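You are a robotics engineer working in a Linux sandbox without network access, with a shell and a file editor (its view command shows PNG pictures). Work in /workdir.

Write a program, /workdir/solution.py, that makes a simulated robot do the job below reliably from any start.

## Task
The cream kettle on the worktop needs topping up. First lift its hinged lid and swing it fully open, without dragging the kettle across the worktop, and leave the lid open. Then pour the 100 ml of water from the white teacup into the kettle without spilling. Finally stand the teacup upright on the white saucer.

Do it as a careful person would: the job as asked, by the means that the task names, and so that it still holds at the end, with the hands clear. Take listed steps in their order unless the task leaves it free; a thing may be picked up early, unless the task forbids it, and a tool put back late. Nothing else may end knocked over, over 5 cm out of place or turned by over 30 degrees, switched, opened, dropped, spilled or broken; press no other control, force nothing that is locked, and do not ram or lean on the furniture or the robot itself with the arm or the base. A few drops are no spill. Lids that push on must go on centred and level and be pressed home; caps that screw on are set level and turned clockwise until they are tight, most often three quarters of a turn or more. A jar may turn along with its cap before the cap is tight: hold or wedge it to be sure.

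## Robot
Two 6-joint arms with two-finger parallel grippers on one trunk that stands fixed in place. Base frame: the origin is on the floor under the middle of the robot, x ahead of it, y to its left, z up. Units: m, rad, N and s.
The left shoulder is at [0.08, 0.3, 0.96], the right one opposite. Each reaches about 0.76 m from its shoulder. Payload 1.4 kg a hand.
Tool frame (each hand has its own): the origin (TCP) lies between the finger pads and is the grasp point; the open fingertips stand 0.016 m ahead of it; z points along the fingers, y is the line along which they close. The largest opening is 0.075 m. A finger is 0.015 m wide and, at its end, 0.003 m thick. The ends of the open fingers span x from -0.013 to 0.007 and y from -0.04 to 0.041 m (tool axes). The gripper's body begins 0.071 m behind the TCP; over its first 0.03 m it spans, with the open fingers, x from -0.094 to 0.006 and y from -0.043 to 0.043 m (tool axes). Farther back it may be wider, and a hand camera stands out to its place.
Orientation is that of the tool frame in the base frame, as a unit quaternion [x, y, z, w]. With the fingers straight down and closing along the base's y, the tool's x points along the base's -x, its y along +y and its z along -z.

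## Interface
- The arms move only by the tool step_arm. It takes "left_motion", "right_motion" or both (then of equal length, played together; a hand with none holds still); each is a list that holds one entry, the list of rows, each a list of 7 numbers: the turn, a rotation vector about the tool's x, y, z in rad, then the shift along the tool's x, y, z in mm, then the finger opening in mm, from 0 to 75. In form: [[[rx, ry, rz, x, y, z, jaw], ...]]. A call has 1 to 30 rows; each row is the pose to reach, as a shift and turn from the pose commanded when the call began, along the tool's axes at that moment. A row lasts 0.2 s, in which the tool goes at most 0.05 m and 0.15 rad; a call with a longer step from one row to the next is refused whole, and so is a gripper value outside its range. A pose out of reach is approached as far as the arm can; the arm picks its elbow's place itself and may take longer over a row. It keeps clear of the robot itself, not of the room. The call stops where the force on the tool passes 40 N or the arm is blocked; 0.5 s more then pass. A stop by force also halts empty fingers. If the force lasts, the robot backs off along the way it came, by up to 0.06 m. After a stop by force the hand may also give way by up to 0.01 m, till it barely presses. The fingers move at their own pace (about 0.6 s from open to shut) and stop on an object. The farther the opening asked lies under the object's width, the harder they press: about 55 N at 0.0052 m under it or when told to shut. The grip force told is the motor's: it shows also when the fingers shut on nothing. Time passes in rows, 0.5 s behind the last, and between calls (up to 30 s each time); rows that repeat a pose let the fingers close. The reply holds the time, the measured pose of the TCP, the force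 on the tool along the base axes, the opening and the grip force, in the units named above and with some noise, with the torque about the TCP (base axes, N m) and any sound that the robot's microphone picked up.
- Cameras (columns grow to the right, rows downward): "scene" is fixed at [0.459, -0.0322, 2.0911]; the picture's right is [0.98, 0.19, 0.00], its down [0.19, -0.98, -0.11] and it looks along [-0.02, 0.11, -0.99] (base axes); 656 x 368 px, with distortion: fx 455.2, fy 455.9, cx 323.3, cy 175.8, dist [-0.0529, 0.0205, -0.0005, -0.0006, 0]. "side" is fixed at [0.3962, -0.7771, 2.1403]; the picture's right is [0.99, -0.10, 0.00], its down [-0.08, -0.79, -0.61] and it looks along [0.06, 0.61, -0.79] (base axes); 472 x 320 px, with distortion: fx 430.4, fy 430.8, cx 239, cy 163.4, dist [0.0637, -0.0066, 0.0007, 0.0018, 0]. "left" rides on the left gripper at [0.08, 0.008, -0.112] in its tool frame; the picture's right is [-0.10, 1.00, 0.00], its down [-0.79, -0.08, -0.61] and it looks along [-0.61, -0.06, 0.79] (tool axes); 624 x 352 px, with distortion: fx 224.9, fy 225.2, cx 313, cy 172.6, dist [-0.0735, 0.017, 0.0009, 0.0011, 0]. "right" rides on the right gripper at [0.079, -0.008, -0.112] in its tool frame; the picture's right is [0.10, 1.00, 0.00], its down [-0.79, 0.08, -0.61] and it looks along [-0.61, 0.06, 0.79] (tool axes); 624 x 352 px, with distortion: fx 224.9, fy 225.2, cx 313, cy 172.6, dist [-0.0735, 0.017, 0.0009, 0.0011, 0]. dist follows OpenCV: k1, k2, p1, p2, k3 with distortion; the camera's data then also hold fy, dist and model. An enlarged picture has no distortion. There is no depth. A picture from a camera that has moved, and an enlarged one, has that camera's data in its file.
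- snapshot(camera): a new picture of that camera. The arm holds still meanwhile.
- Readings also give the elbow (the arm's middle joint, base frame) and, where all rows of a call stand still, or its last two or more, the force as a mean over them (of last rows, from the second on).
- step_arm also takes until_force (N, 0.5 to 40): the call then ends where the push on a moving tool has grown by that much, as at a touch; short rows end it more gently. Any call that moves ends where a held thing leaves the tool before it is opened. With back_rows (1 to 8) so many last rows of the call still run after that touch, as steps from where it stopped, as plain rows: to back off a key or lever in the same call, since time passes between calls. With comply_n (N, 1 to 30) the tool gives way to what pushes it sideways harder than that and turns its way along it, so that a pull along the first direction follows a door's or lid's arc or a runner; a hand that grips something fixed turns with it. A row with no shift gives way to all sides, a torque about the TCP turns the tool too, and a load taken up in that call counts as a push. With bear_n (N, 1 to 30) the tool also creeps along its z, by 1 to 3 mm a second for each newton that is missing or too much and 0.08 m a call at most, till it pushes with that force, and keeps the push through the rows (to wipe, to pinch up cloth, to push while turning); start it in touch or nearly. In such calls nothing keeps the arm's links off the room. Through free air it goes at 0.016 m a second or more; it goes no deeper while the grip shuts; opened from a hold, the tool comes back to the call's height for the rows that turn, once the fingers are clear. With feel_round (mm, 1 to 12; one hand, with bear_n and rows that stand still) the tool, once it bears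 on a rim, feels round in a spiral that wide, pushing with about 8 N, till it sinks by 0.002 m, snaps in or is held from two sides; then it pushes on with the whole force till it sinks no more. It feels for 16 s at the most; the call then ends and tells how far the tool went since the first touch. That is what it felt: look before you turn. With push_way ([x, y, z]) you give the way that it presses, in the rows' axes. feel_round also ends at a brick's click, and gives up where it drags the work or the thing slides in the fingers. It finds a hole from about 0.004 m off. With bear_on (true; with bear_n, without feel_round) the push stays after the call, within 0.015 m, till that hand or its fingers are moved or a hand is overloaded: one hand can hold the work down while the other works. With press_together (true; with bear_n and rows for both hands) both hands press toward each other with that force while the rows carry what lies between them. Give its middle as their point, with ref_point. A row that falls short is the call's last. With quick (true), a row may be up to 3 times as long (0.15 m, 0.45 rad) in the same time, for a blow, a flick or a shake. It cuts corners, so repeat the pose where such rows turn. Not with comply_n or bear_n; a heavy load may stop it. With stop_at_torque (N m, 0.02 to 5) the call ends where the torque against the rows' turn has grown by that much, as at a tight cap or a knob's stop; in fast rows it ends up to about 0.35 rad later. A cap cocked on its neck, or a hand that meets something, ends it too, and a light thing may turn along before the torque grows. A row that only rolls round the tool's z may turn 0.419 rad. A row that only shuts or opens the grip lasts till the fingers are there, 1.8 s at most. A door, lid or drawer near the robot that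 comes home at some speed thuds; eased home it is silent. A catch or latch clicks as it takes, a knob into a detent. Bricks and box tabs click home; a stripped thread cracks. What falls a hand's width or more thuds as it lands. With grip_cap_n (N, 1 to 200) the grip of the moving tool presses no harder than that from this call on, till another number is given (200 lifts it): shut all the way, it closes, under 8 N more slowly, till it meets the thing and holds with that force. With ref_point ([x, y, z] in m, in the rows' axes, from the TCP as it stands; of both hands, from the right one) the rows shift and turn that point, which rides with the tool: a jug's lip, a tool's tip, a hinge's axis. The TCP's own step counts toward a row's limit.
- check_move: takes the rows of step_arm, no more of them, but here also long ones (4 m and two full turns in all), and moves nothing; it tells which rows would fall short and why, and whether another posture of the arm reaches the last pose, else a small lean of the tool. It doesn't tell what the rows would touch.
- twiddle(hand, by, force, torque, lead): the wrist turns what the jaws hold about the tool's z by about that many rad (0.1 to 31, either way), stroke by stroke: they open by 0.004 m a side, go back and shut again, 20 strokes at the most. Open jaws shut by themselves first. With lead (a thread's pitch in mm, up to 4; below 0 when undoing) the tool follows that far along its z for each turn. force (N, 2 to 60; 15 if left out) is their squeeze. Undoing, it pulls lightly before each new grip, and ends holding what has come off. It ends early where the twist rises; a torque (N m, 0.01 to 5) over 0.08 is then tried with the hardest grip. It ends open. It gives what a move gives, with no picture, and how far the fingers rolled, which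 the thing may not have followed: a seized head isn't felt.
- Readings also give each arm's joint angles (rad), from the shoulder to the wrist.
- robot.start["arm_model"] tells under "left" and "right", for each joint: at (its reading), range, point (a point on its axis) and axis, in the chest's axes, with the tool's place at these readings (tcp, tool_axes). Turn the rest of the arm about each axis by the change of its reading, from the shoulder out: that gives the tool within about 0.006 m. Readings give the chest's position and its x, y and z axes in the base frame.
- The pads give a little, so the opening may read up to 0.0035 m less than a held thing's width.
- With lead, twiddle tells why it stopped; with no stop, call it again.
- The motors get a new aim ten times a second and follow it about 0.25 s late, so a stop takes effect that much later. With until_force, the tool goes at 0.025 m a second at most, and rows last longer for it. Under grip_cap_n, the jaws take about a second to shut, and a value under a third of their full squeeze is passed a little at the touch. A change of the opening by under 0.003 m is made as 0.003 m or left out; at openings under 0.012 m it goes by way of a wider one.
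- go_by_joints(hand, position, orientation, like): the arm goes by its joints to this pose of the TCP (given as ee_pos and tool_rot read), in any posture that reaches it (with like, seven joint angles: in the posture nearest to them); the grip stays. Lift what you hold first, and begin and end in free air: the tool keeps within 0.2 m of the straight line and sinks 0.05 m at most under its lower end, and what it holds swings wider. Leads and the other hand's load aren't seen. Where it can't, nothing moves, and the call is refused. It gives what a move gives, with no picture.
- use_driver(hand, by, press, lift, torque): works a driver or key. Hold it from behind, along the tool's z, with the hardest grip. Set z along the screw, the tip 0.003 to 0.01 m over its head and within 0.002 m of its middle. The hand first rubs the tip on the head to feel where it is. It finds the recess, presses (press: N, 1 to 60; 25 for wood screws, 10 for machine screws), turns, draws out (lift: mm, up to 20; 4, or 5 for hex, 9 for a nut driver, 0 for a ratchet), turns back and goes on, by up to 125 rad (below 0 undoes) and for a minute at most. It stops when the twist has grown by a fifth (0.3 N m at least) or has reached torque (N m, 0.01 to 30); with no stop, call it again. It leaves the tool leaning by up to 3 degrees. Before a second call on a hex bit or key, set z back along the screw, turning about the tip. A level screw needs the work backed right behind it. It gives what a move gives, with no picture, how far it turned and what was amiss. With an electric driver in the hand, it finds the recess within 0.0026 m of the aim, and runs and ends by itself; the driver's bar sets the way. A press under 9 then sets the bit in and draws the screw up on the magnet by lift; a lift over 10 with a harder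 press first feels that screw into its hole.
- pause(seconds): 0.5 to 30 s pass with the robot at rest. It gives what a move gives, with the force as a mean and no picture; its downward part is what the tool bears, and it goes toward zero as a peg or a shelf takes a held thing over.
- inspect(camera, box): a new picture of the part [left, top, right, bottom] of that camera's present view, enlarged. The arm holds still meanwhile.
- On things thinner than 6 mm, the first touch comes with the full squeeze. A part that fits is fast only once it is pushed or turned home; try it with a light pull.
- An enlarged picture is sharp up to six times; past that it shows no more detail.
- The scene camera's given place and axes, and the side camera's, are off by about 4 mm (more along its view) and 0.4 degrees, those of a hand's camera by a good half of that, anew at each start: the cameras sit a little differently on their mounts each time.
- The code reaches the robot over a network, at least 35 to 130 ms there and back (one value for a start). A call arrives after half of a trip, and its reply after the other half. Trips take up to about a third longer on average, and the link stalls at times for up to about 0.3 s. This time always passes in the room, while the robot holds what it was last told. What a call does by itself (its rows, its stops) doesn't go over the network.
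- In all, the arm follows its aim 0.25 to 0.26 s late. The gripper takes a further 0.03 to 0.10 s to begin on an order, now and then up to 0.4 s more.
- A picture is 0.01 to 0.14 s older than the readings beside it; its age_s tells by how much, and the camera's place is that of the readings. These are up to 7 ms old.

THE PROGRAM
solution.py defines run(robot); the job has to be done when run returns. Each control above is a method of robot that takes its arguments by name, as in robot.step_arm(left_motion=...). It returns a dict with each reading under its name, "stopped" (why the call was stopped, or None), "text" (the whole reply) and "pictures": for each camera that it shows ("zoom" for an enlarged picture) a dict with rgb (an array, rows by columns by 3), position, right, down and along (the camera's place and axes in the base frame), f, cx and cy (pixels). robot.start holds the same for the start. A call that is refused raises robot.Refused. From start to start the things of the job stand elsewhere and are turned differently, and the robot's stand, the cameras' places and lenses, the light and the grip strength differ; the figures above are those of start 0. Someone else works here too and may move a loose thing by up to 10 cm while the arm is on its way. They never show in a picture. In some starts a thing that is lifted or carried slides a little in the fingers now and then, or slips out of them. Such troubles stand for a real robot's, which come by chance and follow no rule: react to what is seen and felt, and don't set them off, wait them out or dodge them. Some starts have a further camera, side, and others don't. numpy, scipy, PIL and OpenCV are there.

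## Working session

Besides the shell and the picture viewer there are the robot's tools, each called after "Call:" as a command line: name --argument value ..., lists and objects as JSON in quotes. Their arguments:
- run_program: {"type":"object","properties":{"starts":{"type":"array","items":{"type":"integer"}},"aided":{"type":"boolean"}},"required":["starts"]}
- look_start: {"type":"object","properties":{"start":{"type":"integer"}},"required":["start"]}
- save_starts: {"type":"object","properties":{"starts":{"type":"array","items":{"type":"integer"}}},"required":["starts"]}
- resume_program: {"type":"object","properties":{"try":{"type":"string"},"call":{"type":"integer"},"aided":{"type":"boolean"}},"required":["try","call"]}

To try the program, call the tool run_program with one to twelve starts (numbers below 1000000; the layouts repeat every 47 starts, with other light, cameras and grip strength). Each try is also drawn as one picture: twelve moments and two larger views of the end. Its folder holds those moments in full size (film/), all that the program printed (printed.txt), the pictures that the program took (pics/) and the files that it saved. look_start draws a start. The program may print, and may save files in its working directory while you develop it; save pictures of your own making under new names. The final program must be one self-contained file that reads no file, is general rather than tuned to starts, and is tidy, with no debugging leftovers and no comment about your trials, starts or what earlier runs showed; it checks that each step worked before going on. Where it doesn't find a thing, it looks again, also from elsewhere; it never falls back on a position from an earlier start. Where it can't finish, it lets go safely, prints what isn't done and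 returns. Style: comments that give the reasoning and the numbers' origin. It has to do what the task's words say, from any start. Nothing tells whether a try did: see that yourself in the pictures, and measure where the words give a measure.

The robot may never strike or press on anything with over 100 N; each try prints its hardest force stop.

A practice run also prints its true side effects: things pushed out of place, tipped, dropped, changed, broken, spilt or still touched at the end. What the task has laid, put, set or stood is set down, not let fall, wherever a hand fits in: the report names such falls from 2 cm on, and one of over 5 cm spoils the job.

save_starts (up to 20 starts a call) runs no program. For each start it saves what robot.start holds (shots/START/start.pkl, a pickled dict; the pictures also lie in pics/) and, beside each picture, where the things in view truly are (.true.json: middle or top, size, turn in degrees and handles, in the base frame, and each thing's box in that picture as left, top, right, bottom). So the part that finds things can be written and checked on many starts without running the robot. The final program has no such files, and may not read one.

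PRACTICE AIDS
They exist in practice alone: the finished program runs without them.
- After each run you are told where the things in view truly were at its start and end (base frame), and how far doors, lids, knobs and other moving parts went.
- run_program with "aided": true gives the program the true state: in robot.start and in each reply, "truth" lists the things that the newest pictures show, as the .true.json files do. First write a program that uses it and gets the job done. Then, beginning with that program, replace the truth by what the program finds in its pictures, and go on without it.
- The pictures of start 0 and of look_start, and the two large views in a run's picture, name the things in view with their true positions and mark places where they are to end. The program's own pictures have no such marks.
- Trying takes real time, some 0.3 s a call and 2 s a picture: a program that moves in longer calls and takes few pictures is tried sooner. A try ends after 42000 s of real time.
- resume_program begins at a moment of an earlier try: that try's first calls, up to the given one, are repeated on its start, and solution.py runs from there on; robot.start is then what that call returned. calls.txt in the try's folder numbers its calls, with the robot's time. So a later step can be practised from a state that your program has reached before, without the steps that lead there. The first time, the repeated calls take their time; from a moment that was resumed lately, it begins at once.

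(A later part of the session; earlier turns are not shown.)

Call:
run_program --starts '[150,151,153,154,156,159,160,165,170,171]' --aided false

```text
start 150: the program ran to its end; ended at 413 s after 230 calls; force stops 0; side effects: none; picture: runs/071_start150/film.png
truly, at the start (base frame, m): kettle lid middle [0.62, 0.002, 1.109], turned to -0.0 degrees (shut 0.0, open 82.0); teacup middle [0.685, 0.302, 0.941], turned -49.0 degrees; kettle middle [0.64, 0.021, 1.008], turned 45.0 degrees; saucer middle [0.536, -0.229, 0.92], turned 162.0 degrees; dishwasher power button middle [0.45, 0.27, 0.771], slid to -0.0 (shut 0.0, open 0.002); dishwasher program dial middle [0.441, 0.21, 0.777], turned to 0.0 degrees (shut 0.0, open 240.0); dishwasher start button middle [0.45, -0.07, 0.771], slid to -0.0 (shut 0.0, open 0.002); top right waiters' station drawer middle [0.676, -0.372, 0.788], slid to 0.0 (shut 0.0, open 0.475); kettle base middle [0.738, -0.252, 0.921], turned -90.0 degrees; second right waiters' station drawer middle [0.676, -0.372, 0.642], slid to 0.0 (shut 0.0, open 0.475)
truly, at the end (base frame, m): kettle lid middle [0.657, 0.036, 1.166], turned to 82.0 degrees (shut 0.0, open 82.0); teacup middle [0.529, -0.234, 0.947], turned -154.0 degrees; kettle middle [0.642, 0.021, 1.008], turned 45.0 degrees; saucer middle [0.536, -0.229, 0.92], turned 162.0 degrees
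truly, parts that move: kettle lid turns from 0 (shut) to 82 (open) degrees: -0 at the start, -0 to 82 on the way, 82 at the end; dishwasher power button slides from 0 (shut) to 2 (open) mm: -0 at the start, -0 to -0 on the way, -0 at the end; dishwasher program dial turns from 0 (shut) to 240 (open) degrees: 0 at the start, 0 to 0 on the way, 0 at the end; dishwasher start button slides from 0 (shut) to 2 (open) mm: -0 at the start, -0 to -0 on the way, -0 at the end; top right waiters' station drawer slides from 0 (shut) to 475 (open) mm: 0 at the start, 0 to 0 on the way, 0 at the end; second right waiters' station drawer slides from 0 (shut) to 475 (open) mm: 0 at the start, 0 to 0 on the way, 0 at the end; kettle switch turns from 0 (shut) to 14 (open) degrees: -0 at the start, -0 to -0 on the way, 0 at the end; coffee machine pod lever turns from 0 (shut) to 95 (open) degrees: -0 at the start, -0 to -0 on the way, -0 at the end
The lid is open, the cup was emptied into the kettle and stands on the saucer.

start 151: the program ran to its end; ended at 433 s after 238 calls; force stops 0; side effects: none; picture: runs/071_start151/film.png
truly, at the start (base frame, m): kettle lid middle [0.563, -0.075, 1.109], turned to -0.0 degrees (shut 0.0, open 82.0); teacup middle [0.646, 0.229, 0.941], turned -58.0 degrees; kettle middle [0.54, -0.059, 1.008], turned 147.0 degrees; saucer middle [0.515, -0.33, 0.92], turned -154.0 degrees; dishwasher power button middle [0.4, 0.22, 0.771], slid to -0.0 (shut 0.0, open 0.002); dishwasher program dial middle [0.391, 0.16, 0.777], turned to 0.0 degrees (shut 0.0, open 240.0); dishwasher start button middle [0.4, -0.12, 0.771], slid to -0.0 (shut 0.0, open 0.002); top right waiters' station drawer middle [0.626, -0.422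, 0.788], slid to 0.0 (shut 0.0, open 0.475); kettle switch middle [0.572, 0.035, 0.932], turned to -0.0 degrees (shut 0.0, open 14.0); second right waiters' station drawer middle [0.626, -0.422, 0.642], slid to 0.0 (shut 0.0, open 0.475)
truly, at the end (base frame, m): kettle lid middle [0.524, -0.048, 1.166], turned to 81.8 degrees (shut 0.0, open 82.0); teacup middle [0.5, -0.337, 0.947], turned -146.0 degrees; kettle middle [0.542, -0.06, 1.008], turned 147.0 degrees; saucer middle [0.515, -0.33, 0.92], turned -154.0 degrees; coffee machine pod lever middle [0.685, -0.65, 1.145], turned to -0.0 degrees (shut 0.0, open 95.0)
truly, parts that move: kettle lid turns from 0 (shut) to 82 (open) degrees: -0 at the start, -0 to 81.8 on the way, 81.8 at the end; dishwasher power button slides from 0 (shut) to 2 (open) mm: -0 at the start, -0 to -0 on the way, -0 at the end; dishwasher program dial turns from 0 (shut) to 240 (open) degrees: 0 at the start, 0 to 0 on the way, 0 at the end; dishwasher start button slides from 0 (shut) to 2 (open) mm: -0 at the start, -0 to -0 on the way, -0 at the end; top right waiters' station drawer slides from 0 (shut) to 475 (open) mm: 0 at the start, 0 to 0 on the way, 0 at the end; kettle switch turns from 0 (shut) to 14 (open) degrees: -0 at the start, -0 to -0 on the way, 0 at the end; second right waiters' station drawer slides from 0 (shut) to 475 (open) mm: 0 at the start, 0 to 0 on the way, 0 at the end; coffee machine pod lever turns from 0 (shut) to 95 (open) degrees: -0 at the start, -0 to -0 on the way, -0 at the end
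Setback: the arm stopped (stopped in row 5 (right hand): the arm was blocked; the commanded pose is now the measured one)
The lid is open, the cup was emptied into the kettle and stands on the saucer.

start 153: the program ran to its end; ended at 609 s after 378 calls; force stops 0; side effects: teacup tipped; spilled 94 ml or g; something was spilt; picture: runs/071_start153/film.png
truly, at the start (base frame, m): kettle lid middle [0.673, -0.042, 1.109], turned to -0.0 degrees (shut 0.0, open 82.0); teacup middle [0.484, 0.109, 0.941], turned -5.0 degrees; kettle middle [0.645, -0.04, 1.008], turned 176.0 degrees; saucer middle [0.495, -0.355, 0.92], turned -175.0 degrees; dishwasher power button middle [0.4, 0.22, 0.771], slid to -0.0 (shut 0.0, open 0.002); dishwasher program dial middle [0.391, 0.16, 0.777], turned to 0.0 degrees (shut 0.0, open 240.0); dishwasher start button middle [0.4, -0.12, 0.771], slid to -0.0 (shut 0.0, open 0.002); top right waiters' station drawer middle [0.626, -0.422, 0.788], slid to 0.0 (shut 0.0, open 0.475); kettle base middle [0.684, -0.302, 0.921], turned -90.0 degrees; kettle switch middle [0.628, 0.059, 0.932], turned to -0.0 degrees (shut 0.0, open 14.0); second right waiters' station drawer middle [0.626, -0.422, 0.642], slid to 0.0 (shut 0.0, open 0.475)
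truly, at the end (base frame, m): kettle lid middle [0.622, -0.038, 1.166], turned to 82.0 degrees (shut 0.0, open 82.0); teacup middle [0.449, 0.052, 0.939], turned -49.0 degrees; kettle middle [0.644, -0.039, 1.008], turned 175.0 degrees; saucer middle [0.495, -0.355, 0.92], turned -175.0 degrees
truly, parts that move: kettle lid turns from 0 (shut) to 82 (open) degrees: -0 at the start, -0 to 82 on the way, 82 at the end; dishwasher power button slides from 0 (shut) to 2 (open) mm: -0 at the start, -0 to -0 on the way, -0 at the end; dishwasher program dial turns from 0 (shut) to 240 (open) degrees: 0 at the start, 0 to 0 on the way, 0 at the end; dishwasher start button slides from 0 (shut) to 2 (open) mm: -0 at the start, -0 to -0 on the way, -0 at the end; top right waiters' station drawer slides from 0 (shut) to 475 (open) mm: 0 at the start, 0 to 0 on the way, 0 at the end; kettle switch turns from 0 (shut) to 14 (open) degrees: -0 at the start, -0 to -0 on the way, 0 at the end; second right waiters' station drawer slides from 0 (shut) to 475 (open) mm: 0 at the start, 0 to 0 on the way, 0 at the end; coffee machine pod lever turns from 0 (shut) to 95 (open) degrees: -0 at the start, -0 to -0 on the way, -0 at the end
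Setback: the arm stopped (stopped in row 8 (right hand): the held thing left the tool; the commanded pose is now the measured one)
Setback: no arm can take the cup where it stands
Setback: the fingers missed the cup
Setback: the fingers missed the cup
Setback: the fingers missed the cup
Setback: the fingers missed the cup
Setback: the cup isn't where it was
Setback: the fingers missed the cup
Not done: pouring the water, standing the cup on the saucer, leaving the lid open

start 154: the program ran to its end; ended at 495 s after 266 calls; force stops 0; side effects: spilled 20 ml or g; something was spilt; picture: runs/071_start154/film.png
truly, at the start (base frame, m): kettle lid middle [0.553, 0.139, 1.109], turned to -0.0 degrees (shut 0.0, open 82.0); teacup middle [0.579, 0.387, 0.941], turned 21.0 degrees; kettle middle [0.537, 0.162, 1.008], turned 127.0 degrees; saucer middle [0.485, -0.142, 0.92], turned 21.0 degrees; dishwasher power button middle [0.4, 0.27, 0.771], slid to -0.0 (shut 0.0, open 0.002); dishwasher program dial middle [0.391, 0.21, 0.777], turned to 0.0 degrees (shut 0.0, open 240.0); dishwasher start button middle [0.4, -0.07, 0.771], slid to -0.0 (shut 0.0, open 0.002); kettle switch middle [0.599, 0.24, 0.932], turned to -0.0 degrees (shut 0.0, open 14.0); top right waiters' station drawer middle [0.626, -0.372, 0.788], slid to 0.0 (shut 0.0, open 0.475); second right waiters' station drawer middle [0.626, -0.372, 0.642], slid to 0.0 (shut 0.0, open 0.475); kettle base middle [0.728, -0.22, 0.921], turned -90.0 degrees
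truly, at the end (base frame, m): kettle lid middle [0.527, 0.178, 1.166], turned to 82.0 degrees (shut 0.0, open 82.0); teacup middle [0.477, -0.148, 0.947], turned -156.0 degrees; kettle middle [0.541, 0.162, 1.008], turned 128.0 degrees; saucer middle [0.485, -0.142, 0.92], turned 20.0 degrees; coffee machine pod lever middle [0.685, -0.6, 1.145], turned to -0.0 degrees (shut 0.0, open 95.0); milk jug middle [0.598, -0.789, 0.96], turned -120.0 degrees
truly, parts that move: kettle lid turns from 0 (shut) to 82 (open) degrees: -0 at the start, -0 to 82 on the way, 82 at the end; dishwasher power button slides from 0 (shut) to 2 (open) mm: -0 at the start, -0 to -0 on the way, -0 at the end; dishwasher program dial turns from 0 (shut) to 240 (open) degrees: 0 at the start, 0 to 0 on the way, 0 at the end; dishwasher start button slides from 0 (shut) to 2 (open) mm: -0 at the start, -0 to -0 on the way, -0 at the end; kettle switch turns from 0 (shut) to 14 (open) degrees: -0 at the start, -0 to -0 on the way, 0 at the end; top right waiters' station drawer slides from 0 (shut) to 475 (open) mm: 0 at the start, 0 to 0 on the way, 0 at the end; second right waiters' station drawer slides from 0 (shut) to 475 (open) mm: 0 at the start, 0 to 0 on the way, 0 at the end; coffee machine pod lever turns from 0 (shut) to 95 (open) degrees: -0 at the start, -0 to -0 on the way, -0 at the end
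Setback: the arm stopped (stopped in row 6 (right hand): the held thing left the tool; the commanded pose is now the measured one)
The lid is open, the cup was emptied into the kettle and stands on the saucer.
Not sure: the full cup slipped out of the fingers on the way, so water may have been spilt.

start 156: the program ran to its end; ended at 433 s after 235 calls; force stops 0; side effects: none; picture: runs/071_start156/film.png
truly, at the start (base frame, m): kettle lid middle [0.571, 0.012, 1.109], turned to -0.0 degrees (shut 0.0, open 82.0); teacup middle [0.615, 0.268, 0.941], turned 94.0 degrees; kettle middle [0.543, 0.007, 1.008], turned -169.0 degrees; saucer middle [0.529, -0.275, 0.92], turned -105.0 degrees; dishwasher power button middle [0.4, 0.22, 0.771], slid to -0.0 (shut 0.0, open 0.002); dishwasher program dial middle [0.391, 0.16, 0.777], turned to 0.0 degrees (shut 0.0, open 240.0); dishwasher start button middle [0.4, -0.12, 0.771], slid to -0.0 (shut 0.0, open 0.002); kettle switch middle [0.502, 0.098, 0.932], turned to -0.0 degrees (shut 0.0, open 14.0); top right waiters' station drawer middle [0.626, -0.422, 0.788], slid to 0.0 (shut 0.0, open 0.475); second right waiters' station drawer middle [0.626, -0.422, 0.642], slid to 0.0 (shut 0.0, open 0.475); kettle base middle [0.757, -0.302, 0.921], turned -90.0 degrees
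truly, at the end (base frame, m): kettle lid middle [0.525, 0.0, 1.166], turned to 82.0 degrees (shut 0.0, open 82.0); teacup middle [0.518, -0.274, 0.947], turned 170.0 degrees; kettle middle [0.547, 0.004, 1.008], turned -170.0 degrees; saucer middle [0.529, -0.275, 0.92], turned -105.0 degrees; coffee machine pod lever middle [0.685, -0.65, 1.145], turned to -0.0 degrees (shut 0.0, open 95.0)
truly, parts that move: kettle lid turns from 0 (shut) to 82 (open) degrees: -0 at the start, -0 to 82 on the way, 82 at the end; dishwasher power button slides from 0 (shut) to 2 (open) mm: -0 at the start, -0 to -0 on the way, -0 at the end; dishwasher program dial turns from 0 (shut) to 240 (open) degrees: 0 at the start, 0 to 0 on the way, 0 at the end; dishwasher start button slides from 0 (shut) to 2 (open) mm: -0 at the start, -0 to -0 on the way, -0 at the end; kettle switch turns from 0 (shut) to 14 (open) degrees: -0 at the start, -0 to -0 on the way, 0 at the end; top right waiters' station drawer slides from 0 (shut) to 475 (open) mm: 0 at the start, 0 to 0 on the way, 0 at the end; second right waiters' station drawer slides from 0 (shut) to 475 (open) mm: 0 at the start, 0 to 0 on the way, 0 at the end; coffee machine pod lever turns from 0 (shut) to 95 (open) degrees: -0 at the start, -0 to -0 on the way, -0 at the end
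The lid is open, the cup was emptied into the kettle and stands on the saucer.

start 159: the program ran to its end; ended at 422 s after 233 calls; force stops 0; side effects: none; picture: runs/071_start159/film.png
truly, at the start (base frame, m): kettle lid middle [0.654, 0.07, 1.109], turned to -0.0 degrees (shut 0.0, open 82.0); teacup middle [0.508, 0.451, 0.941], turned 157.0 degrees; kettle middle [0.629, 0.083, 1.008], turned 153.0 degrees; saucer middle [0.489, -0.242, 0.92], turned -145.0 degrees; dishwasher power button middle [0.4, 0.27, 0.771], slid to -0.0 (shut 0.0, open 0.002); dishwasher program dial middle [0.391, 0.21, 0.777], turned to 0.0 degrees (shut 0.0, open 240.0); dishwasher start button middle [0.4, -0.07, 0.771], slid to -0.0 (shut 0.0, open 0.002); top right waiters' station drawer middle [0.626, -0.372, 0.788], slid to 0.0 (shut 0.0, open 0.475); kettle switch middle [0.651, 0.18, 0.932], turned to -0.0 degrees (shut 0.0, open 14.0); second right waiters' station drawer middle [0.626, -0.372, 0.642], slid to 0.0 (shut 0.0, open 0.475); kettle base middle [0.728, -0.226, 0.921], turned -90.0 degrees
truly, at the end (base frame, m): kettle lid middle [0.61, 0.093, 1.166], turned to 82.0 degrees (shut 0.0, open 82.0); teacup middle [0.48, -0.25, 0.947], turned -145.0 degrees; kettle middle [0.63, 0.083, 1.008], turned 151.0 degrees; saucer middle [0.489, -0.242, 0.92], turned -145.0 degrees; coffee machine pod lever middle [0.685, -0.6, 1.145], turned to -0.0 degrees (shut 0.0, open 95.0)
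truly, parts that move: kettle lid turns from 0 (shut) to 82 (open) degrees: -0 at the start, -0 to 82 on the way, 82 at the end; dishwasher power button slides from 0 (shut) to 2 (open) mm: -0 at the start, -0 to -0 on the way, -0 at the end; dishwasher program dial turns from 0 (shut) to 240 (open) degrees: 0 at the start, 0 to 0 on the way, 0 at the end; dishwasher start button slides from 0 (shut) to 2 (open) mm: -0 at the start, -0 to -0 on the way, -0 at the end; top right waiters' station drawer slides from 0 (shut) to 475 (open) mm: 0 at the start, 0 to 0 on the way, 0 at the end; kettle switch turns from 0 (shut) to 14 (open) degrees: -0 at the start, -0 to -0 on the way, 0 at the end; second right waiters' station drawer slides from 0 (shut) to 475 (open) mm: 0 at the start, 0 to 0 on the way, 0 at the end; coffee machine pod lever turns from 0 (shut) to 95 (open) degrees: -0 at the start, -0 to -0 on the way, -0 at the end
The lid is open, the cup was emptied into the kettle and stands on the saucer.

start 160: the program ran to its end; ended at 438 s after 235 calls; force stops 0; side effects: none; picture: runs/071_start160/film.png
truly, at the start (base frame, m): kettle lid middle [0.741, -0.152, 1.109], turned to -0.0 degrees (shut 0.0, open 82.0); teacup middle [0.449, 0.199, 0.941], turned 82.0 degrees; kettle middle [0.715, -0.142, 1.008], turned 160.0 degrees; saucer middle [0.474, -0.441, 0.92], turned 159.0 degrees; dishwasher power button middle [0.4, 0.12, 0.771], slid to -0.0 (shut 0.0, open 0.002); dishwasher program dial middle [0.391, 0.06, 0.777], turned to 0.0 degrees (shut 0.0, open 240.0); kettle base middle [0.672, -0.402, 0.921], turned -90.0 degrees; top right waiters' station drawer middle [0.626, -0.522, 0.788], slid to 0.0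 (shut 0.0, open 0.475)
truly, at the end (base frame, m): kettle lid middle [0.694, -0.136, 1.166], turned to 81.9 degrees (shut 0.0, open 82.0); teacup middle [0.464, -0.445, 0.947], turned -173.0 degrees; kettle middle [0.714, -0.143, 1.008], turned 158.0 degrees; saucer middle [0.474, -0.441, 0.92], turned 159.0 degrees
truly, parts that move: kettle lid turns from 0 (shut) to 82 (open) degrees: -0 at the start, -0 to 81.9 on the way, 81.9 at the end; dishwasher power button slides from 0 (shut) to 2 (open) mm: -0 at the start, -0 to -0 on the way, -0 at the end; dishwasher program dial turns from 0 (shut) to 240 (open) degrees: 0 at the start, 0 to 0 on the way, 0 at the end; top right waiters' station drawer slides from 0 (shut) to 475 (open) mm: 0 at the start, 0 to 0 on the way, 0 at the end; kettle switch turns from 0 (shut) to 14 (open) degrees: -0 at the start, -0 to -0 on the way, 0 at the end; washing-up liquid's pump slides from 0 (shut) to 15 (open) mm: -0 at the start, -0 to -0 on the way, -0 at the end; coffee machine pod lever turns from 0 (shut) to 95 (open) degrees: -0 at the start, -0 to -0 on the way, -0 at the end; socket switch turns from -7 (shut) to 7 (open) degrees: -7 at the start, -7 to -7 on the way, -7 at the end
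The lid is open, the cup was emptied into the kettle and stands on the saucer.

start 165: the program ran to its end; ended at 417 s after 236 calls; force stops 0; side effects: none; picture: runs/071_start165/film.png
truly, at the start (base frame, m): kettle lid middle [0.599, -0.06, 1.109], turned to -0.0 degrees (shut 0.0, open 82.0); teacup middle [0.495, 0.223, 0.941], turned -80.0 degrees; kettle middle [0.587, -0.035, 1.008], turned 117.0 degrees; saucer middle [0.521, -0.293, 0.92], turned 13.0 degrees; dishwasher power button middle [0.45, 0.22, 0.771], slid to -0.0 (shut 0.0, open 0.002); dishwasher program dial middle [0.441, 0.16, 0.777], turned to 0.0 degrees (shut 0.0, open 240.0); dishwasher start button middle [0.45, -0.12, 0.771], slid to -0.0 (shut 0.0, open 0.002); top right waiters' station drawer middle [0.676, -0.422, 0.788], slid to 0.0 (shut 0.0, open 0.475); kettle base middle [0.72, -0.302, 0.921], turned -90.0 degrees; kettle switch middle [0.661, 0.031, 0.932], turned to -0.0 degrees (shut 0.0, open 14.0)
truly, at the end (base frame, m): kettle lid middle [0.575, -0.017, 1.166], turned to 82.0 degrees (shut 0.0, open 82.0); teacup middle [0.512, -0.302, 0.947], turned -139.0 degrees; kettle middle [0.586, -0.036, 1.008], turned 119.0 degrees; saucer middle [0.521, -0.293, 0.92], turned 13.0 degrees
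truly, parts that move: kettle lid turns from 0 (shut) to 82 (open) degrees: -0 at the start, -0 to 82 on the way, 82 at the end; dishwasher power button slides from 0 (shut) to 2 (open) mm: -0 at the start, -0 to -0 on the way, -0 at the end; dishwasher program dial turns from 0 (shut) to 240 (open) degrees: 0 at the start, 0 to 0 on the way, 0 at the end; dishwasher start button slides from 0 (shut) to 2 (open) mm: -0 at the start, -0 to -0 on the way, -0 at the end; top right waiters' station drawer slides from 0 (shut) to 475 (open) mm: 0 at the start, 0 to 0 on the way, 0 at the end; kettle switch turns from 0 (shut) to 14 (open) degrees: -0 at the start, -0 to -0 on the way, 0 at the end; coffee machine pod lever turns from 0 (shut) to 95 (open) degrees: -0 at the start, -0 to -0 on the way, -0 at the end; washing-up liquid's pump slides from 0 (shut) to 15 (open) mm: -0 at the start, -0 to -0 on the way, -0 at the end
The lid is open, the cup was emptied into the kettle and stands on the saucer.

start 170: the program ran to its end; ended at 521 s after 267 calls; force stops 0; side effects: none; picture: runs/071_start170/film.png
truly, at the start (base frame, m): kettle lid middle [0.668, 0.072, 1.109], turned to -0.0 degrees (shut 0.0, open 82.0); teacup middle [0.598, 0.368, 0.941], turned -145.0 degrees; kettle middle [0.695, 0.079, 1.008], turned 15.0 degrees; saucer middle [0.496, -0.138, 0.92], turned -116.0 degrees; dishwasher power button middle [0.4, 0.27, 0.771], slid to -0.0 (shut 0.0, open 0.002); dishwasher program dial middle [0.391, 0.21, 0.777], turned to 0.0 degrees (shut 0.0, open 240.0); dishwasher start button middle [0.4, -0.07, 0.771], slid to -0.0 (shut 0.0, open 0.002); top right waiters' station drawer middle [0.626, -0.372, 0.788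], slid to 0.0 (shut 0.0, open 0.475); second right waiters' station drawer middle [0.626, -0.372, 0.642], slid to 0.0 (shut 0.0, open 0.475)
truly, at the end (base frame, m): kettle lid middle [0.714, 0.092, 1.166], turned to 81.9 degrees (shut 0.0, open 82.0); teacup middle [0.489, -0.134, 0.947], turned 138.0 degrees; kettle middle [0.694, 0.084, 1.008], turned 19.0 degrees; saucer middle [0.496, -0.138, 0.92], turned -116.0 degrees; coffee machine pod lever middle [0.685, -0.6, 1.145], turned to -0.0 degrees (shut 0.0, open 95.0)
truly, parts that move: kettle lid turns from 0 (shut) to 82 (open) degrees: -0 at the start, -0 to 81.9 on the way, 81.9 at the end; dishwasher power button slides from 0 (shut) to 2 (open) mm: -0 at the start, -0 to -0 on the way, -0 at the end; dishwasher program dial turns from 0 (shut) to 240 (open) degrees: 0 at the start, 0 to 0 on the way, 0 at the end; dishwasher start button slides from 0 (shut) to 2 (open) mm: -0 at the start, -0 to -0 on the way, -0 at the end; top right waiters' station drawer slides from 0 (shut) to 475 (open) mm: 0 at the start, 0 to 0 on the way, 0 at the end; second right waiters' station drawer slides from 0 (shut) to 475 (open) mm: 0 at the start, 0 to 0 on the way, 0 at the end; coffee machine pod lever turns from 0 (shut) to 95 (open) degrees: -0 at the start, -0 to -0 on the way, -0 at the end; kettle switch turns from 0 (shut) to 14 (open) degrees: -0 at the start, -0 to -0 on the way, 0 at the end
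Setback: the lid's catch didn't give
The lid is open, the cup was emptied into the kettle and stands on the saucer.

start 171: the program ran to its end; ended at 408 s after 231 calls; force stops 0; side effects: none; picture: runs/071_start171/film.png
truly, at the start (base frame, m): kettle lid middle [0.61, 0.038, 1.109], turned to -0.0 degrees (shut 0.0, open 82.0); teacup middle [0.489, 0.248, 0.941], turned -60.0 degrees; kettle middle [0.592, 0.017, 1.008], turned -131.0 degrees; saucer middle [0.437, -0.26, 0.92], turned -86.0 degrees; dishwasher power button middle [0.35, 0.27, 0.771], slid to -0.0 (shut 0.0, open 0.002); dishwasher program dial middle [0.341, 0.21, 0.777], turned to 0.0 degrees (shut 0.0, open 240.0); kettle switch middle [0.503, 0.062, 0.932], turned to -0.0 degrees (shut 0.0, open 14.0); top right waiters' station drawer middle [0.576, -0.372, 0.788], slid to 0.0 (shut 0.0, open 0.475); coffee machine pod lever middle [0.635, -0.6, 1.145], turned to -0.0 degrees (shut 0.0, open 95.0)
truly, at the end (base frame, m): kettle lid middle [0.577, 0.002, 1.166], turned to 81.9 degrees (shut 0.0, open 82.0); teacup middle [0.43, -0.255, 0.947], turned 149.0 degrees; kettle middle [0.592, 0.019, 1.008], turned -132.0 degrees; saucer middle [0.437, -0.26, 0.92], turned -86.0 degrees; coffee machine pod lever middle [0.635, -0.6, 1.145], turned to -0.0 degrees (shut 0.0, open 95.0)
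truly, parts that move: kettle lid turns from 0 (shut) to 82 (open) degrees: -0 at the start, -0 to 82 on the way, 81.9 at the end; dishwasher power button slides from 0 (shut) to 2 (open) mm: -0 at the start, -0 to -0 on the way, -0 at the end; dishwasher program dial turns from 0 (shut) to 240 (open) degrees: 0 at the start, 0 to 0 on the way, 0 at the end; kettle switch turns from 0 (shut) to 14 (open) degrees: -0 at the start, -0 to -0 on the way, 0 at the end; top right waiters' station drawer slides from 0 (shut) to 475 (open) mm: 0 at the start, 0 to 0 on the way, 0 at the end; coffee machine pod lever turns from 0 (shut) to 95 (open) degrees: -0 at the start, -0 to -0 on the way, -0 at the end; dishwasher start button slides from 0 (shut) to 2 (open) mm: -0 at the start, -0 to -0 on the way, -0 at the end; washing-up liquid's pump slides from 0 (shut) to 15 (open) mm: -0 at the start, -0 to -0 on the way, -0 at the end
The lid is open, the cup was emptied into the kettle and stands on the saucer.
```

View /workdir/runs/071_start153/film.png

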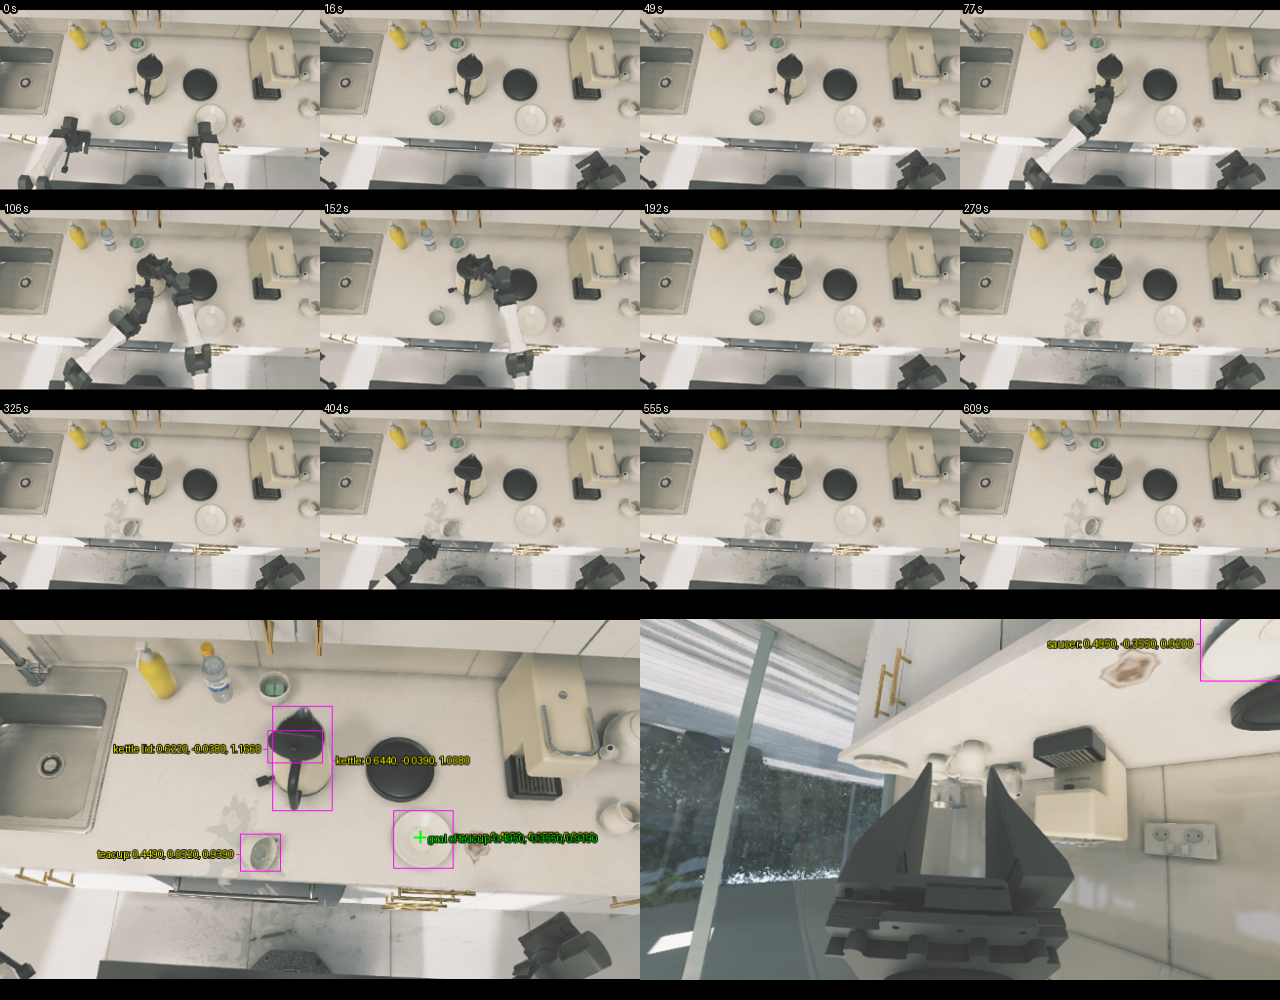

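```bash
cd /workdir; ls runs/071_start153 runs/071_start153/film; ls runs/071_start153/pics | wc -l; grep -n "left the tool" -B14 -A4 runs/071_start153/calls.txt | cut -c1-220; echo; grep -n "left the tool" -B14 -A4 runs/071_start154/calls.txt | cut -c1-220; head -5 runs/071_start153/calls.txt | cut -c1-200
```

```text
runs/071_start153:
calls.txt
film
film.png
pics
printed.txt
solution.py

runs/071_start153/film:
00_0s.png
01_16s.png
02_49s.png
03_77s.png
04_106s.png
05_152s.png
06_192s.png
07_279s.png
08_325s.png
09_404s.png
10_555s.png
11_609s.png
464

1 2.0 s step_arm
2 5.3 s step_arm
3 7.3 s step_arm
4 10.6 s step_arm
5 10.7 s snapshot
```

```bash
cd /workdir && awk '$2>190 && $2<285' runs/071_start153/calls.txt | tr '\n' ';'; echo; ls runs/071_start153/pics | grep png | tr '\n' ' ' | cut -c1-1800; echo; cat dev/trace.py dev/spy.py; cat tr.sh; cat resume.py
```

```text
107 190.4 s step_arm;108 190.4 s inspect;109 191.2 s inspect;110 192.0 s inspect;111 192.1 s inspect;112 193.6 s inspect;113 194.3 s inspect;114 195.1 s inspect;115 195.5 s inspect;116 195.8 s inspect;117 196.3 s inspect;118 211.5 s step_arm;119 216.8 s step_arm;120 216.8 s snapshot;121 221.0 s step_arm;122 221.0 s snapshot;123 225.4 s step_arm;124 225.4 s snapshot;125 228.7 s step_arm;126 230.1 s step_arm;127 230.1 s snapshot;128 233.2 s step_arm;129 233.3 s snapshot;130 236.4 s step_arm;131 238.4 s step_arm;132 239.9 s step_arm;133 241.5 s step_arm;134 242.8 s step_arm;135 242.9 s snapshot;136 245.9 s step_arm;137 247.3 s step_arm;138 247.3 s snapshot;139 252.2 s step_arm;140 254.2 s step_arm;141 255.7 s step_arm;142 261.6 s step_arm;143 261.6 s inspect;144 262.4 s inspect;145 263.1 s inspect;146 263.5 s inspect;147 263.9 s inspect;148 264.2 s inspect;149 264.5 s snapshot;150 265.9 s inspect;151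 266.8 s inspect;152 268.1 s inspect;153 269.0 s inspect;154 270.3 s inspect;155 271.2 s inspect;156 272.7 s snapshot;157 273.9 s inspect;158 274.9 s inspect;159 276.2 s inspect;160 277.1 s inspect;161 278.6 s inspect;162 279.6 s inspect;163 280.6 s snapshot;164 281.9 s inspect;165 282.9 s inspect;166 284.1 s inspect;
000_left.png 000_right.png 000_scene.png 000_side.png 007_scene.png 008_zoom.png 009_zoom.png 010_scene.png 011_scene.png 012_zoom.png 013_zoom.png 014_scene.png 015_zoom.png 016_zoom.png 019_left.png 020_left.png 022_left.png 023_left.png 027_right.png 028_right.png 031_right.png 032_right.png 034_zoom.png 035_zoom.png 037_zoom.png 038_zoom.png 042_left.png 044_left.png 047_left.png 050_left.png 053_left.png 061_right.png 063_right.png 066_right.png 070_right.png 073_right.png 092_zoom.png 093_zoom.png 096_right.png 099_right.png 101_right.png 104_right.png 107_right.png 123_right.png 126_right.png 131_zoom.png 132_zoom.png 133_zoom.png 135_zoom.png 136_zoom.png 137_zoom.png 138_zoom.png 139_zoom.png 140_zoom.png 141_zoom.png 145_right.png 147_right.png 150_right.png 153_right.png 155_right.png 162_right.png 165_right.png 171_zoom.png 172_zoom.png 173_zoom.png 174_zoom.png 175_zoom.png 176_zoom.png 177_scene.png 178_zoom.png 179_zoom.png 180_zoom.png 181_zoom.png 182_zoom.png 183_zoom.png 184_side.png 185_zoom.png 186_zoom.png 187_zoom.png 188_zoom.png 189_zoom.png 191_zoom.png 192_scene.png 193_zoom.png 194_zoom.png 195_zoom.png 196_zoom.png 197_zoom.png 198_zoom.png 199_side.png 200_zoom.png 201_zoom.png 202_zoom.png 203_zoom.png 204_zoom.png 205_zoom.png 208_left.png 210_zoom.png 211_zoom.png 212_zoom.png 213_zoom.png 214_zoom.png 215_zoom.png 216_zoom.png 217_zoom.png 218_scene.png 219_zoom.png 220_zoom.png 221_zoom.png 222_zoom.png 223_zoom.png 224_zoom.png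 225_side.png 226_zoom.png 227_zoom.png 228_zoom.png 229_zoom.png 230_zoom.png 231_zoom.png 232_scene.png 233_zoom.png 234_zoom.png 237_left.png 239_left.png 240_zoom.png 241_zoom.png 244_left.png 245_zoom.png 246_zoom.png 248_left.png 249_zoom.png 250_zoom.png 252_left.png 253_zoom.png 254_zoom.png 262_zoom.png



import pickle,time
np.set_printoptions(precision=3,suppress=True,linewidth=170)
LOG=[]; TR=open('trace.txt','w'); CALLS=[0]; DEPTH=[0]
def say(*a): print('%3d'%CALLS[0],' '*DEPTH[0],*a,file=TR,flush=True)
STATES={}; JOB=[None]; LASTS=[None]
def keep_state():
    j=JOB[0]
    if j is None: return
    S=j.sight; d={k:v for k,v in j.__dict__.items() if k not in('robot','reading','sight','grip')}
    d['edge']=S.edge; d['grip']=j.grip and [i for i,g in enumerate(CUP_GRIPS) if g is j.grip][0]
    b=pickle.dumps((d,(S.mean,S.cov,S.base,S.holder,S.seen_at)))
    if b!=LASTS[0]: STATES[CALLS[0]]=LASTS[0]=b
_init=Job.__init__
def _i(self,robot): _init(self,robot); JOB[0]=self
Job.__init__=_i
class Counting:
    def __init__(s,r): s.r=r; s.start=r.start; s.Refused=r.Refused
    def __getattr__(s,n):
        def f(**k):
            keep_state(); out=getattr(s.r,n)(**k); CALLS[0]+=1; s.last=out
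            ex=[l for l in out['text'].split('\n') if l and not l.startswith(('left_','right_','chest','stopped: None','time','taken')) and 'joints allow' not in l] if n in('step_arm','pause') else []
            if ex: say('   !',ex)
            return out
        return f
_wrap=Rig.wrap
def _w(self,camera,data):
    P=_wrap(self,camera,data); P.idx=-1
    if not any(data is d for d in self.robot.start['pictures'].values()):
        P.idx=len(LOG); S=self.sight
        d=dict(data); d['rgb']=cv2.imencode('.png',np.asarray(data['rgb'],np.uint8))[1]
        LOG.append(dict(cam=camera,pic=d,tag='',edge=S.edge,truth=self.robot.last.get('truth'),joints=P.joints,jaws=P.jaws,state=(S.mean.copy(),S.cov.astype(np.float64),dict(S.base),S.holder,dict(S.seen_at))))
        P.truth=LOG[-1]['truth']
    return P
Rig.wrap=_w
_fit=Sight.fit
def _f(self,P,things):
    r=_fit(self,P,things); ex=''
    T={t['name']:t for t in getattr(P,'truth',None) or []}
    if 'kettle lid' in T and 'kettle' in things: ex+=' LID %.1f/%s %s'%(np.degrees(r[0][self.slot['lid']][0]),T['kettle lid']['now'],T['kettle lid']['pivot'])
    if 'teacup' in T and 'cup' in things:
        C=self.frames(P.joints,r[0])['cup']; ex+=' CUP err %s tilt %.0f/%s'%(np.round(1000*((C@[.013,0,.031,1])[:3]-T['teacup']['centre'])),np.degrees(np.arccos(min(C[2,2],1))),T['teacup']['tilt'])
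    say('fit',P.idx,P.camera,' '.join('%s %.2f/%d'%(k,*v) for k,v in r[2].items() if v[1])+' z%.1f'%r[3]+ex); return r
Sight.fit=_f
def traced(cls,name,after=None):
    f=getattr(cls,name)
    def g(self,*a,**k):
        say(name,*[x for x in a if isinstance(x,str)]); DEPTH[0]+=1
        try:
            r=f(self,*a,**k)
            if after: say('=',after(self,r,*a))
            return r
        except Exception as e: say('RAISED',repr(e)); raise
        finally: DEPTH[0]-=1
    setattr(cls,name,g)
def _p(T): return '%s %.0f'%(T[:3,3],np.degrees(np.arctan2(T[1,0],T[0,0])))
traced(Scout,'find',lambda s,r,t:_p(s.sight.pose(t)))
traced(Scout,'reach',lambda s,r,h,t,a,g,j:np.round(1000*(inverse(s.sight.pose(t))@s.tool(h)-g)[:3,3],1))
traced(Job,'hold_kettle',lambda s,r,h,hold,*a:((inverse(s.sight.pose('kettle'))@s.tool(h)@np.r_[hold.point,1])[:3],s.width(h)))
traced(Job,'take_cup',lambda s,r,p:(p.picks[0],s.width(s.sight.holder),s.sight.mean[s.sight.slot['cup']]))
traced(Job,'put_cup',lambda s,r,p:_p(s.cup()))
traced(Job,'shows_lid_open',lambda s,r,p:r); traced(Job,'work_catch')
traced(Job,'swing',lambda s,r,*a:'%.1f'%np.degrees(s.sight.lid))
def _ka(self, hand):
    knob = (inverse(self.sight.pose('kettle')) @ self.tool(hand) @ np.r_[KNOB_IN_HAND, 1])[:3]
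    return np.diff([np.arctan2(p[2], -p[0]) for p in (KNOB - HINGE, knob - HINGE)])[0]
Job.knob_angle=_ka
for n in ('survey','open_lid','unlatch','push_lid','pour','tip_cup','serve','lower_and_release','clear_hands','give_up'): traced(Job,n)
_ck=Job.check_knob
def _c(s,h):
    K=inverse(s.sight.pose('kettle')); ex=''
    if 'truth' in s.robot.start and SPY: s.robot.snapshot(camera='scene'); T={t['name']:t for t in s.robot.last['truth']}; l,k=T.get('kettle lid',{}),T.get('kettle',{}); ex='TRUE lid %s piv %s tilt %s yaw %s'%(l.get('now'),l.get('pivot'),k.get('tilt'),k.get('yaw'))
    say('knob w%.0f'%(1000*s.width(h)),'a%.1f'%np.degrees(s.knob_angle(h)),*[np.round(1000*(K@s.tool(x))[:3,3]).astype(int) for x in (h,other(h))],'roll %.0f'%np.degrees(np.arcsin(s.tool(h)[2,1])),ex)
    _ck(s,h)
Job.check_knob=_c
_lean=Rig.lean
def _l(s,h,f,*at): a=s.tool(h); _lean(s,h,f,*at); say('lean',h,f,np.round(1000*(s.tool(h)-a)[:3,3],1))
Rig.lean=_l
_glide=Rig.glide; GL=[]
def _g(s,h,p,*a,**k): _glide(s,h,p,*a,**k); GL.append(np.round(1000*(s.tool(h)-p)[:3,3]).astype(int).tolist())
Rig.glide=_g
_settle=Rig.settle
def _s(s,*a,**k):
    GL.clear(); _settle(s,*a,**k)
    if len(GL)>3: say('settle',*GL)
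Rig.settle=_s
_pu=plan_unlatching; _ps=plan_swing
def plan_unlatching(*a):
    p=_pu(*a); say('plan',p and (p[0],np.round(p[1]*[57.3,57.3,1]),p[2].name,p[3][:3,2])); return p
def plan_swing(*a):
    p=_ps(*a); say('plan',p and (p[0],p[1]*[57.3,57.3,1],'%.0f'%np.degrees(p[2]),p[3])); return p
_hm=Sight.handle_marks
def _h(s,P,t):
    mm=_hm(s,P,t); m=mm[0]; i=m.argmax(); far=np.abs((t-t[i]+np.pi)%(2*np.pi)-np.pi)>0.35
    say('marks',P.idx,P.camera,'now %.0f best %.0f at %.0f other %.0f'%(m[[-1,0,1]].max(),m[i],np.degrees(t[i]),m[far].max()),'len',mm[1][[0,i]]); return mm
Sight.handle_marks=_h
_wt=Sight.water
def _wa(s,P,c):
    r=_wt(s,P,c)
    if len(c)==1: say('water',P.idx,r)
    return r
Sight.water=_wa
SPY=False
_run=run
def run(robot):
    try: (experiment if 'experiment' in globals() else _run)(Counting(robot))
    except Setback as e: print('SETBACK',e)
    finally: pickle.dump(LOG,open('log.pkl','wb')); pickle.dump(STATES,open('states.pkl','wb'))
SPY=True
#!/bin/sh
# usage: tr.sh run_dir [from] [to]
grep -v 'joints allow' runs/$1/trace.txt | sed -e 's/np\.float64//g; s/np\.int64//g; s/array//g; s/np\.True_/T/g; s/np\.False_/F/g' | awk -v a=${2:-0} -v b=${3:-99999} '$1>=a && $1<=b' | cut -c1-190
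"""resume.py RUN CALL : writes dev/state.py with the job's state after that call."""
import sys,pickle,os,base64,zlib,json,numpy as np
run,call=sys.argv[1],int(sys.argv[2])
if os.path.exists(f'runs/{run}/states.pkl'):
    S=pickle.load(open(f'runs/{run}/states.pkl','rb')); b=S[max(k for k in S if k<=call)]
else:
    L=pickle.load(open(f'runs/{run}/log.pkl','rb')); b=pickle.dumps((eval(sys.argv[4]),L[int(sys.argv[3])]['state']))
cams={}
for c in('scene','side'):
    f=f'runs/{run}/pics/000_{c}.json'
    if os.path.exists(f):
        import cv2
        cams[c]=(json.load(open(f)),cv2.imread(f[:-4]+'png').shape)
open('dev/state.py','w').write('''
import base64,zlib
STATE=%r
CAMS=%r
CALLS[0]=%d
def revive(robot):
    d,s=pickle.loads(zlib.decompress(base64.b64decode(STATE)))
    robot.start=dict(robot.start); robot.start['pictures']={c:dict(j,rgb=np.full(sh,128,np.uint8)) for c,(j,sh) in CAMS.items()}
    job=Job(robot); S=job.sight; S.mean,S.cov,S.base,S.holder,S.seen_at=s
    S.edge=d.pop('edge'); job.__dict__.update(d)
    if job.grip is not None: job.grip=CUP_GRIPS[job.grip]
    return job
'''%(base64.b64encode(zlib.compress(b)).decode(),cams,call))
```

View /workdir/runs/071_start154/film.png

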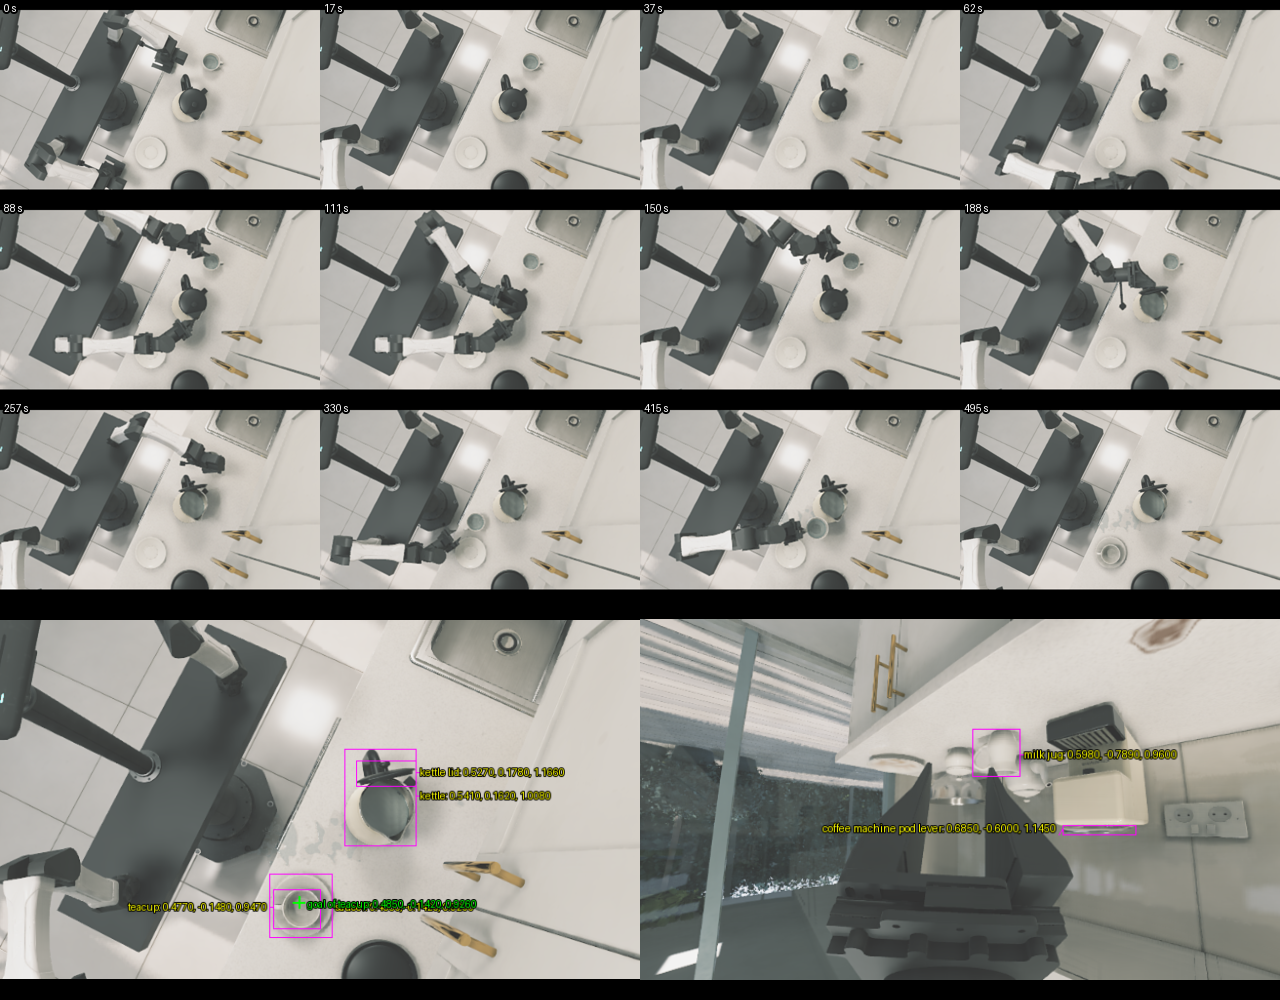

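```bash
cd /workdir && ls runs/071_start154/pics | grep png | awk -F_ '$1>165' | tr '\n' ' ' | cut -c1-1200; echo; awk '$2>300 && $2<400' runs/071_start154/calls.txt | tr '\n' ';'; python - <<'E'
import cv2,numpy as np
r='runs/071_start153/pics/'
ims=[cv2.resize(cv2.imread(r+f),(624,352)) for f in ('153_right.png','155_right.png','162_right.png','165_right.png')]
cv2.imwrite('/tmp/m.png',np.vstack([np.hstack(ims[:2]),np.hstack(ims[2:])]))
E
```

```text
168_left.png 170_left.png 173_left.png 176_left.png 181_left.png 190_zoom.png 191_zoom.png 192_zoom.png 193_zoom.png 194_zoom.png 195_zoom.png 198_right.png 200_right.png 203_right.png 206_right.png 209_right.png 216_right.png 221_zoom.png 222_zoom.png 223_zoom.png 224_zoom.png 225_zoom.png 226_zoom.png 229_right.png 231_right.png 233_right.png 235_right.png 237_right.png 245_right.png 247_right.png 249_right.png 252_right.png 254_right.png 255_zoom.png 256_zoom.png 260_right.png 261_zoom.png 262_zoom.png 263_right.png 264_zoom.png 265_zoom.png 268_right.png 272_zoom.png 273_zoom.png 274_zoom.png 276_right.png 278_right.png 281_right.png 282_zoom.png 283_zoom.png 287_right.png 298_zoom.png 299_zoom.png 300_zoom.png 301_zoom.png 302_zoom.png 303_zoom.png 304_zoom.png 305_zoom.png 

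156 301.9 s step_arm;157 304.2 s step_arm;158 310.8 s step_arm;159 310.9 s inspect;160 311.7 s inspect;161 312.5 s inspect;162 313.0 s inspect;163 313.3 s inspect;164 313.8 s inspect;165 318.9 s step_arm;166 322.2 s step_arm;167 322.4 s snapshot;168 326.2 s step_arm;169 326.4 s snapshot;170 330.5 s step_arm;171 330.6 s snapshot;172 334.1 s step_arm;173 335.5 s step_arm;174 335.6 s snapshot;175 339.1 s step_arm;176 340.6 s step_arm;177 340.7 s snapshot;178 344.0 s step_arm;179 346.1 s step_arm;180 347.8 s step_arm;181 349.4 s step_arm;182 351.1 s step_arm;183 351.2 s snapshot;184 354.3 s step_arm;185 356.4 s step_arm;186 358.7 s step_arm;187 363.3 s step_arm;188 363.5 s inspect;189 364.2 s inspect;190 365.1 s inspect;191 365.7 s inspect;192 366.1 s inspect;193 366.5 s inspect;194 372.9 s step_arm;195 373.1 s snapshot;196 376.9 s step_arm;197 377.1 s snapshot;198 381.3 s step_arm;199 381.5 s snapshot;200 384.9 s step_arm;201 385.1 s snapshot;202 388.5 s step_arm;203 388.6 s snapshot;204 392.2 s step_arm;205 393.7 s step_arm;206 395.7 s step_arm;207 397.4 s step_arm;208 399.1 s step_arm;
```

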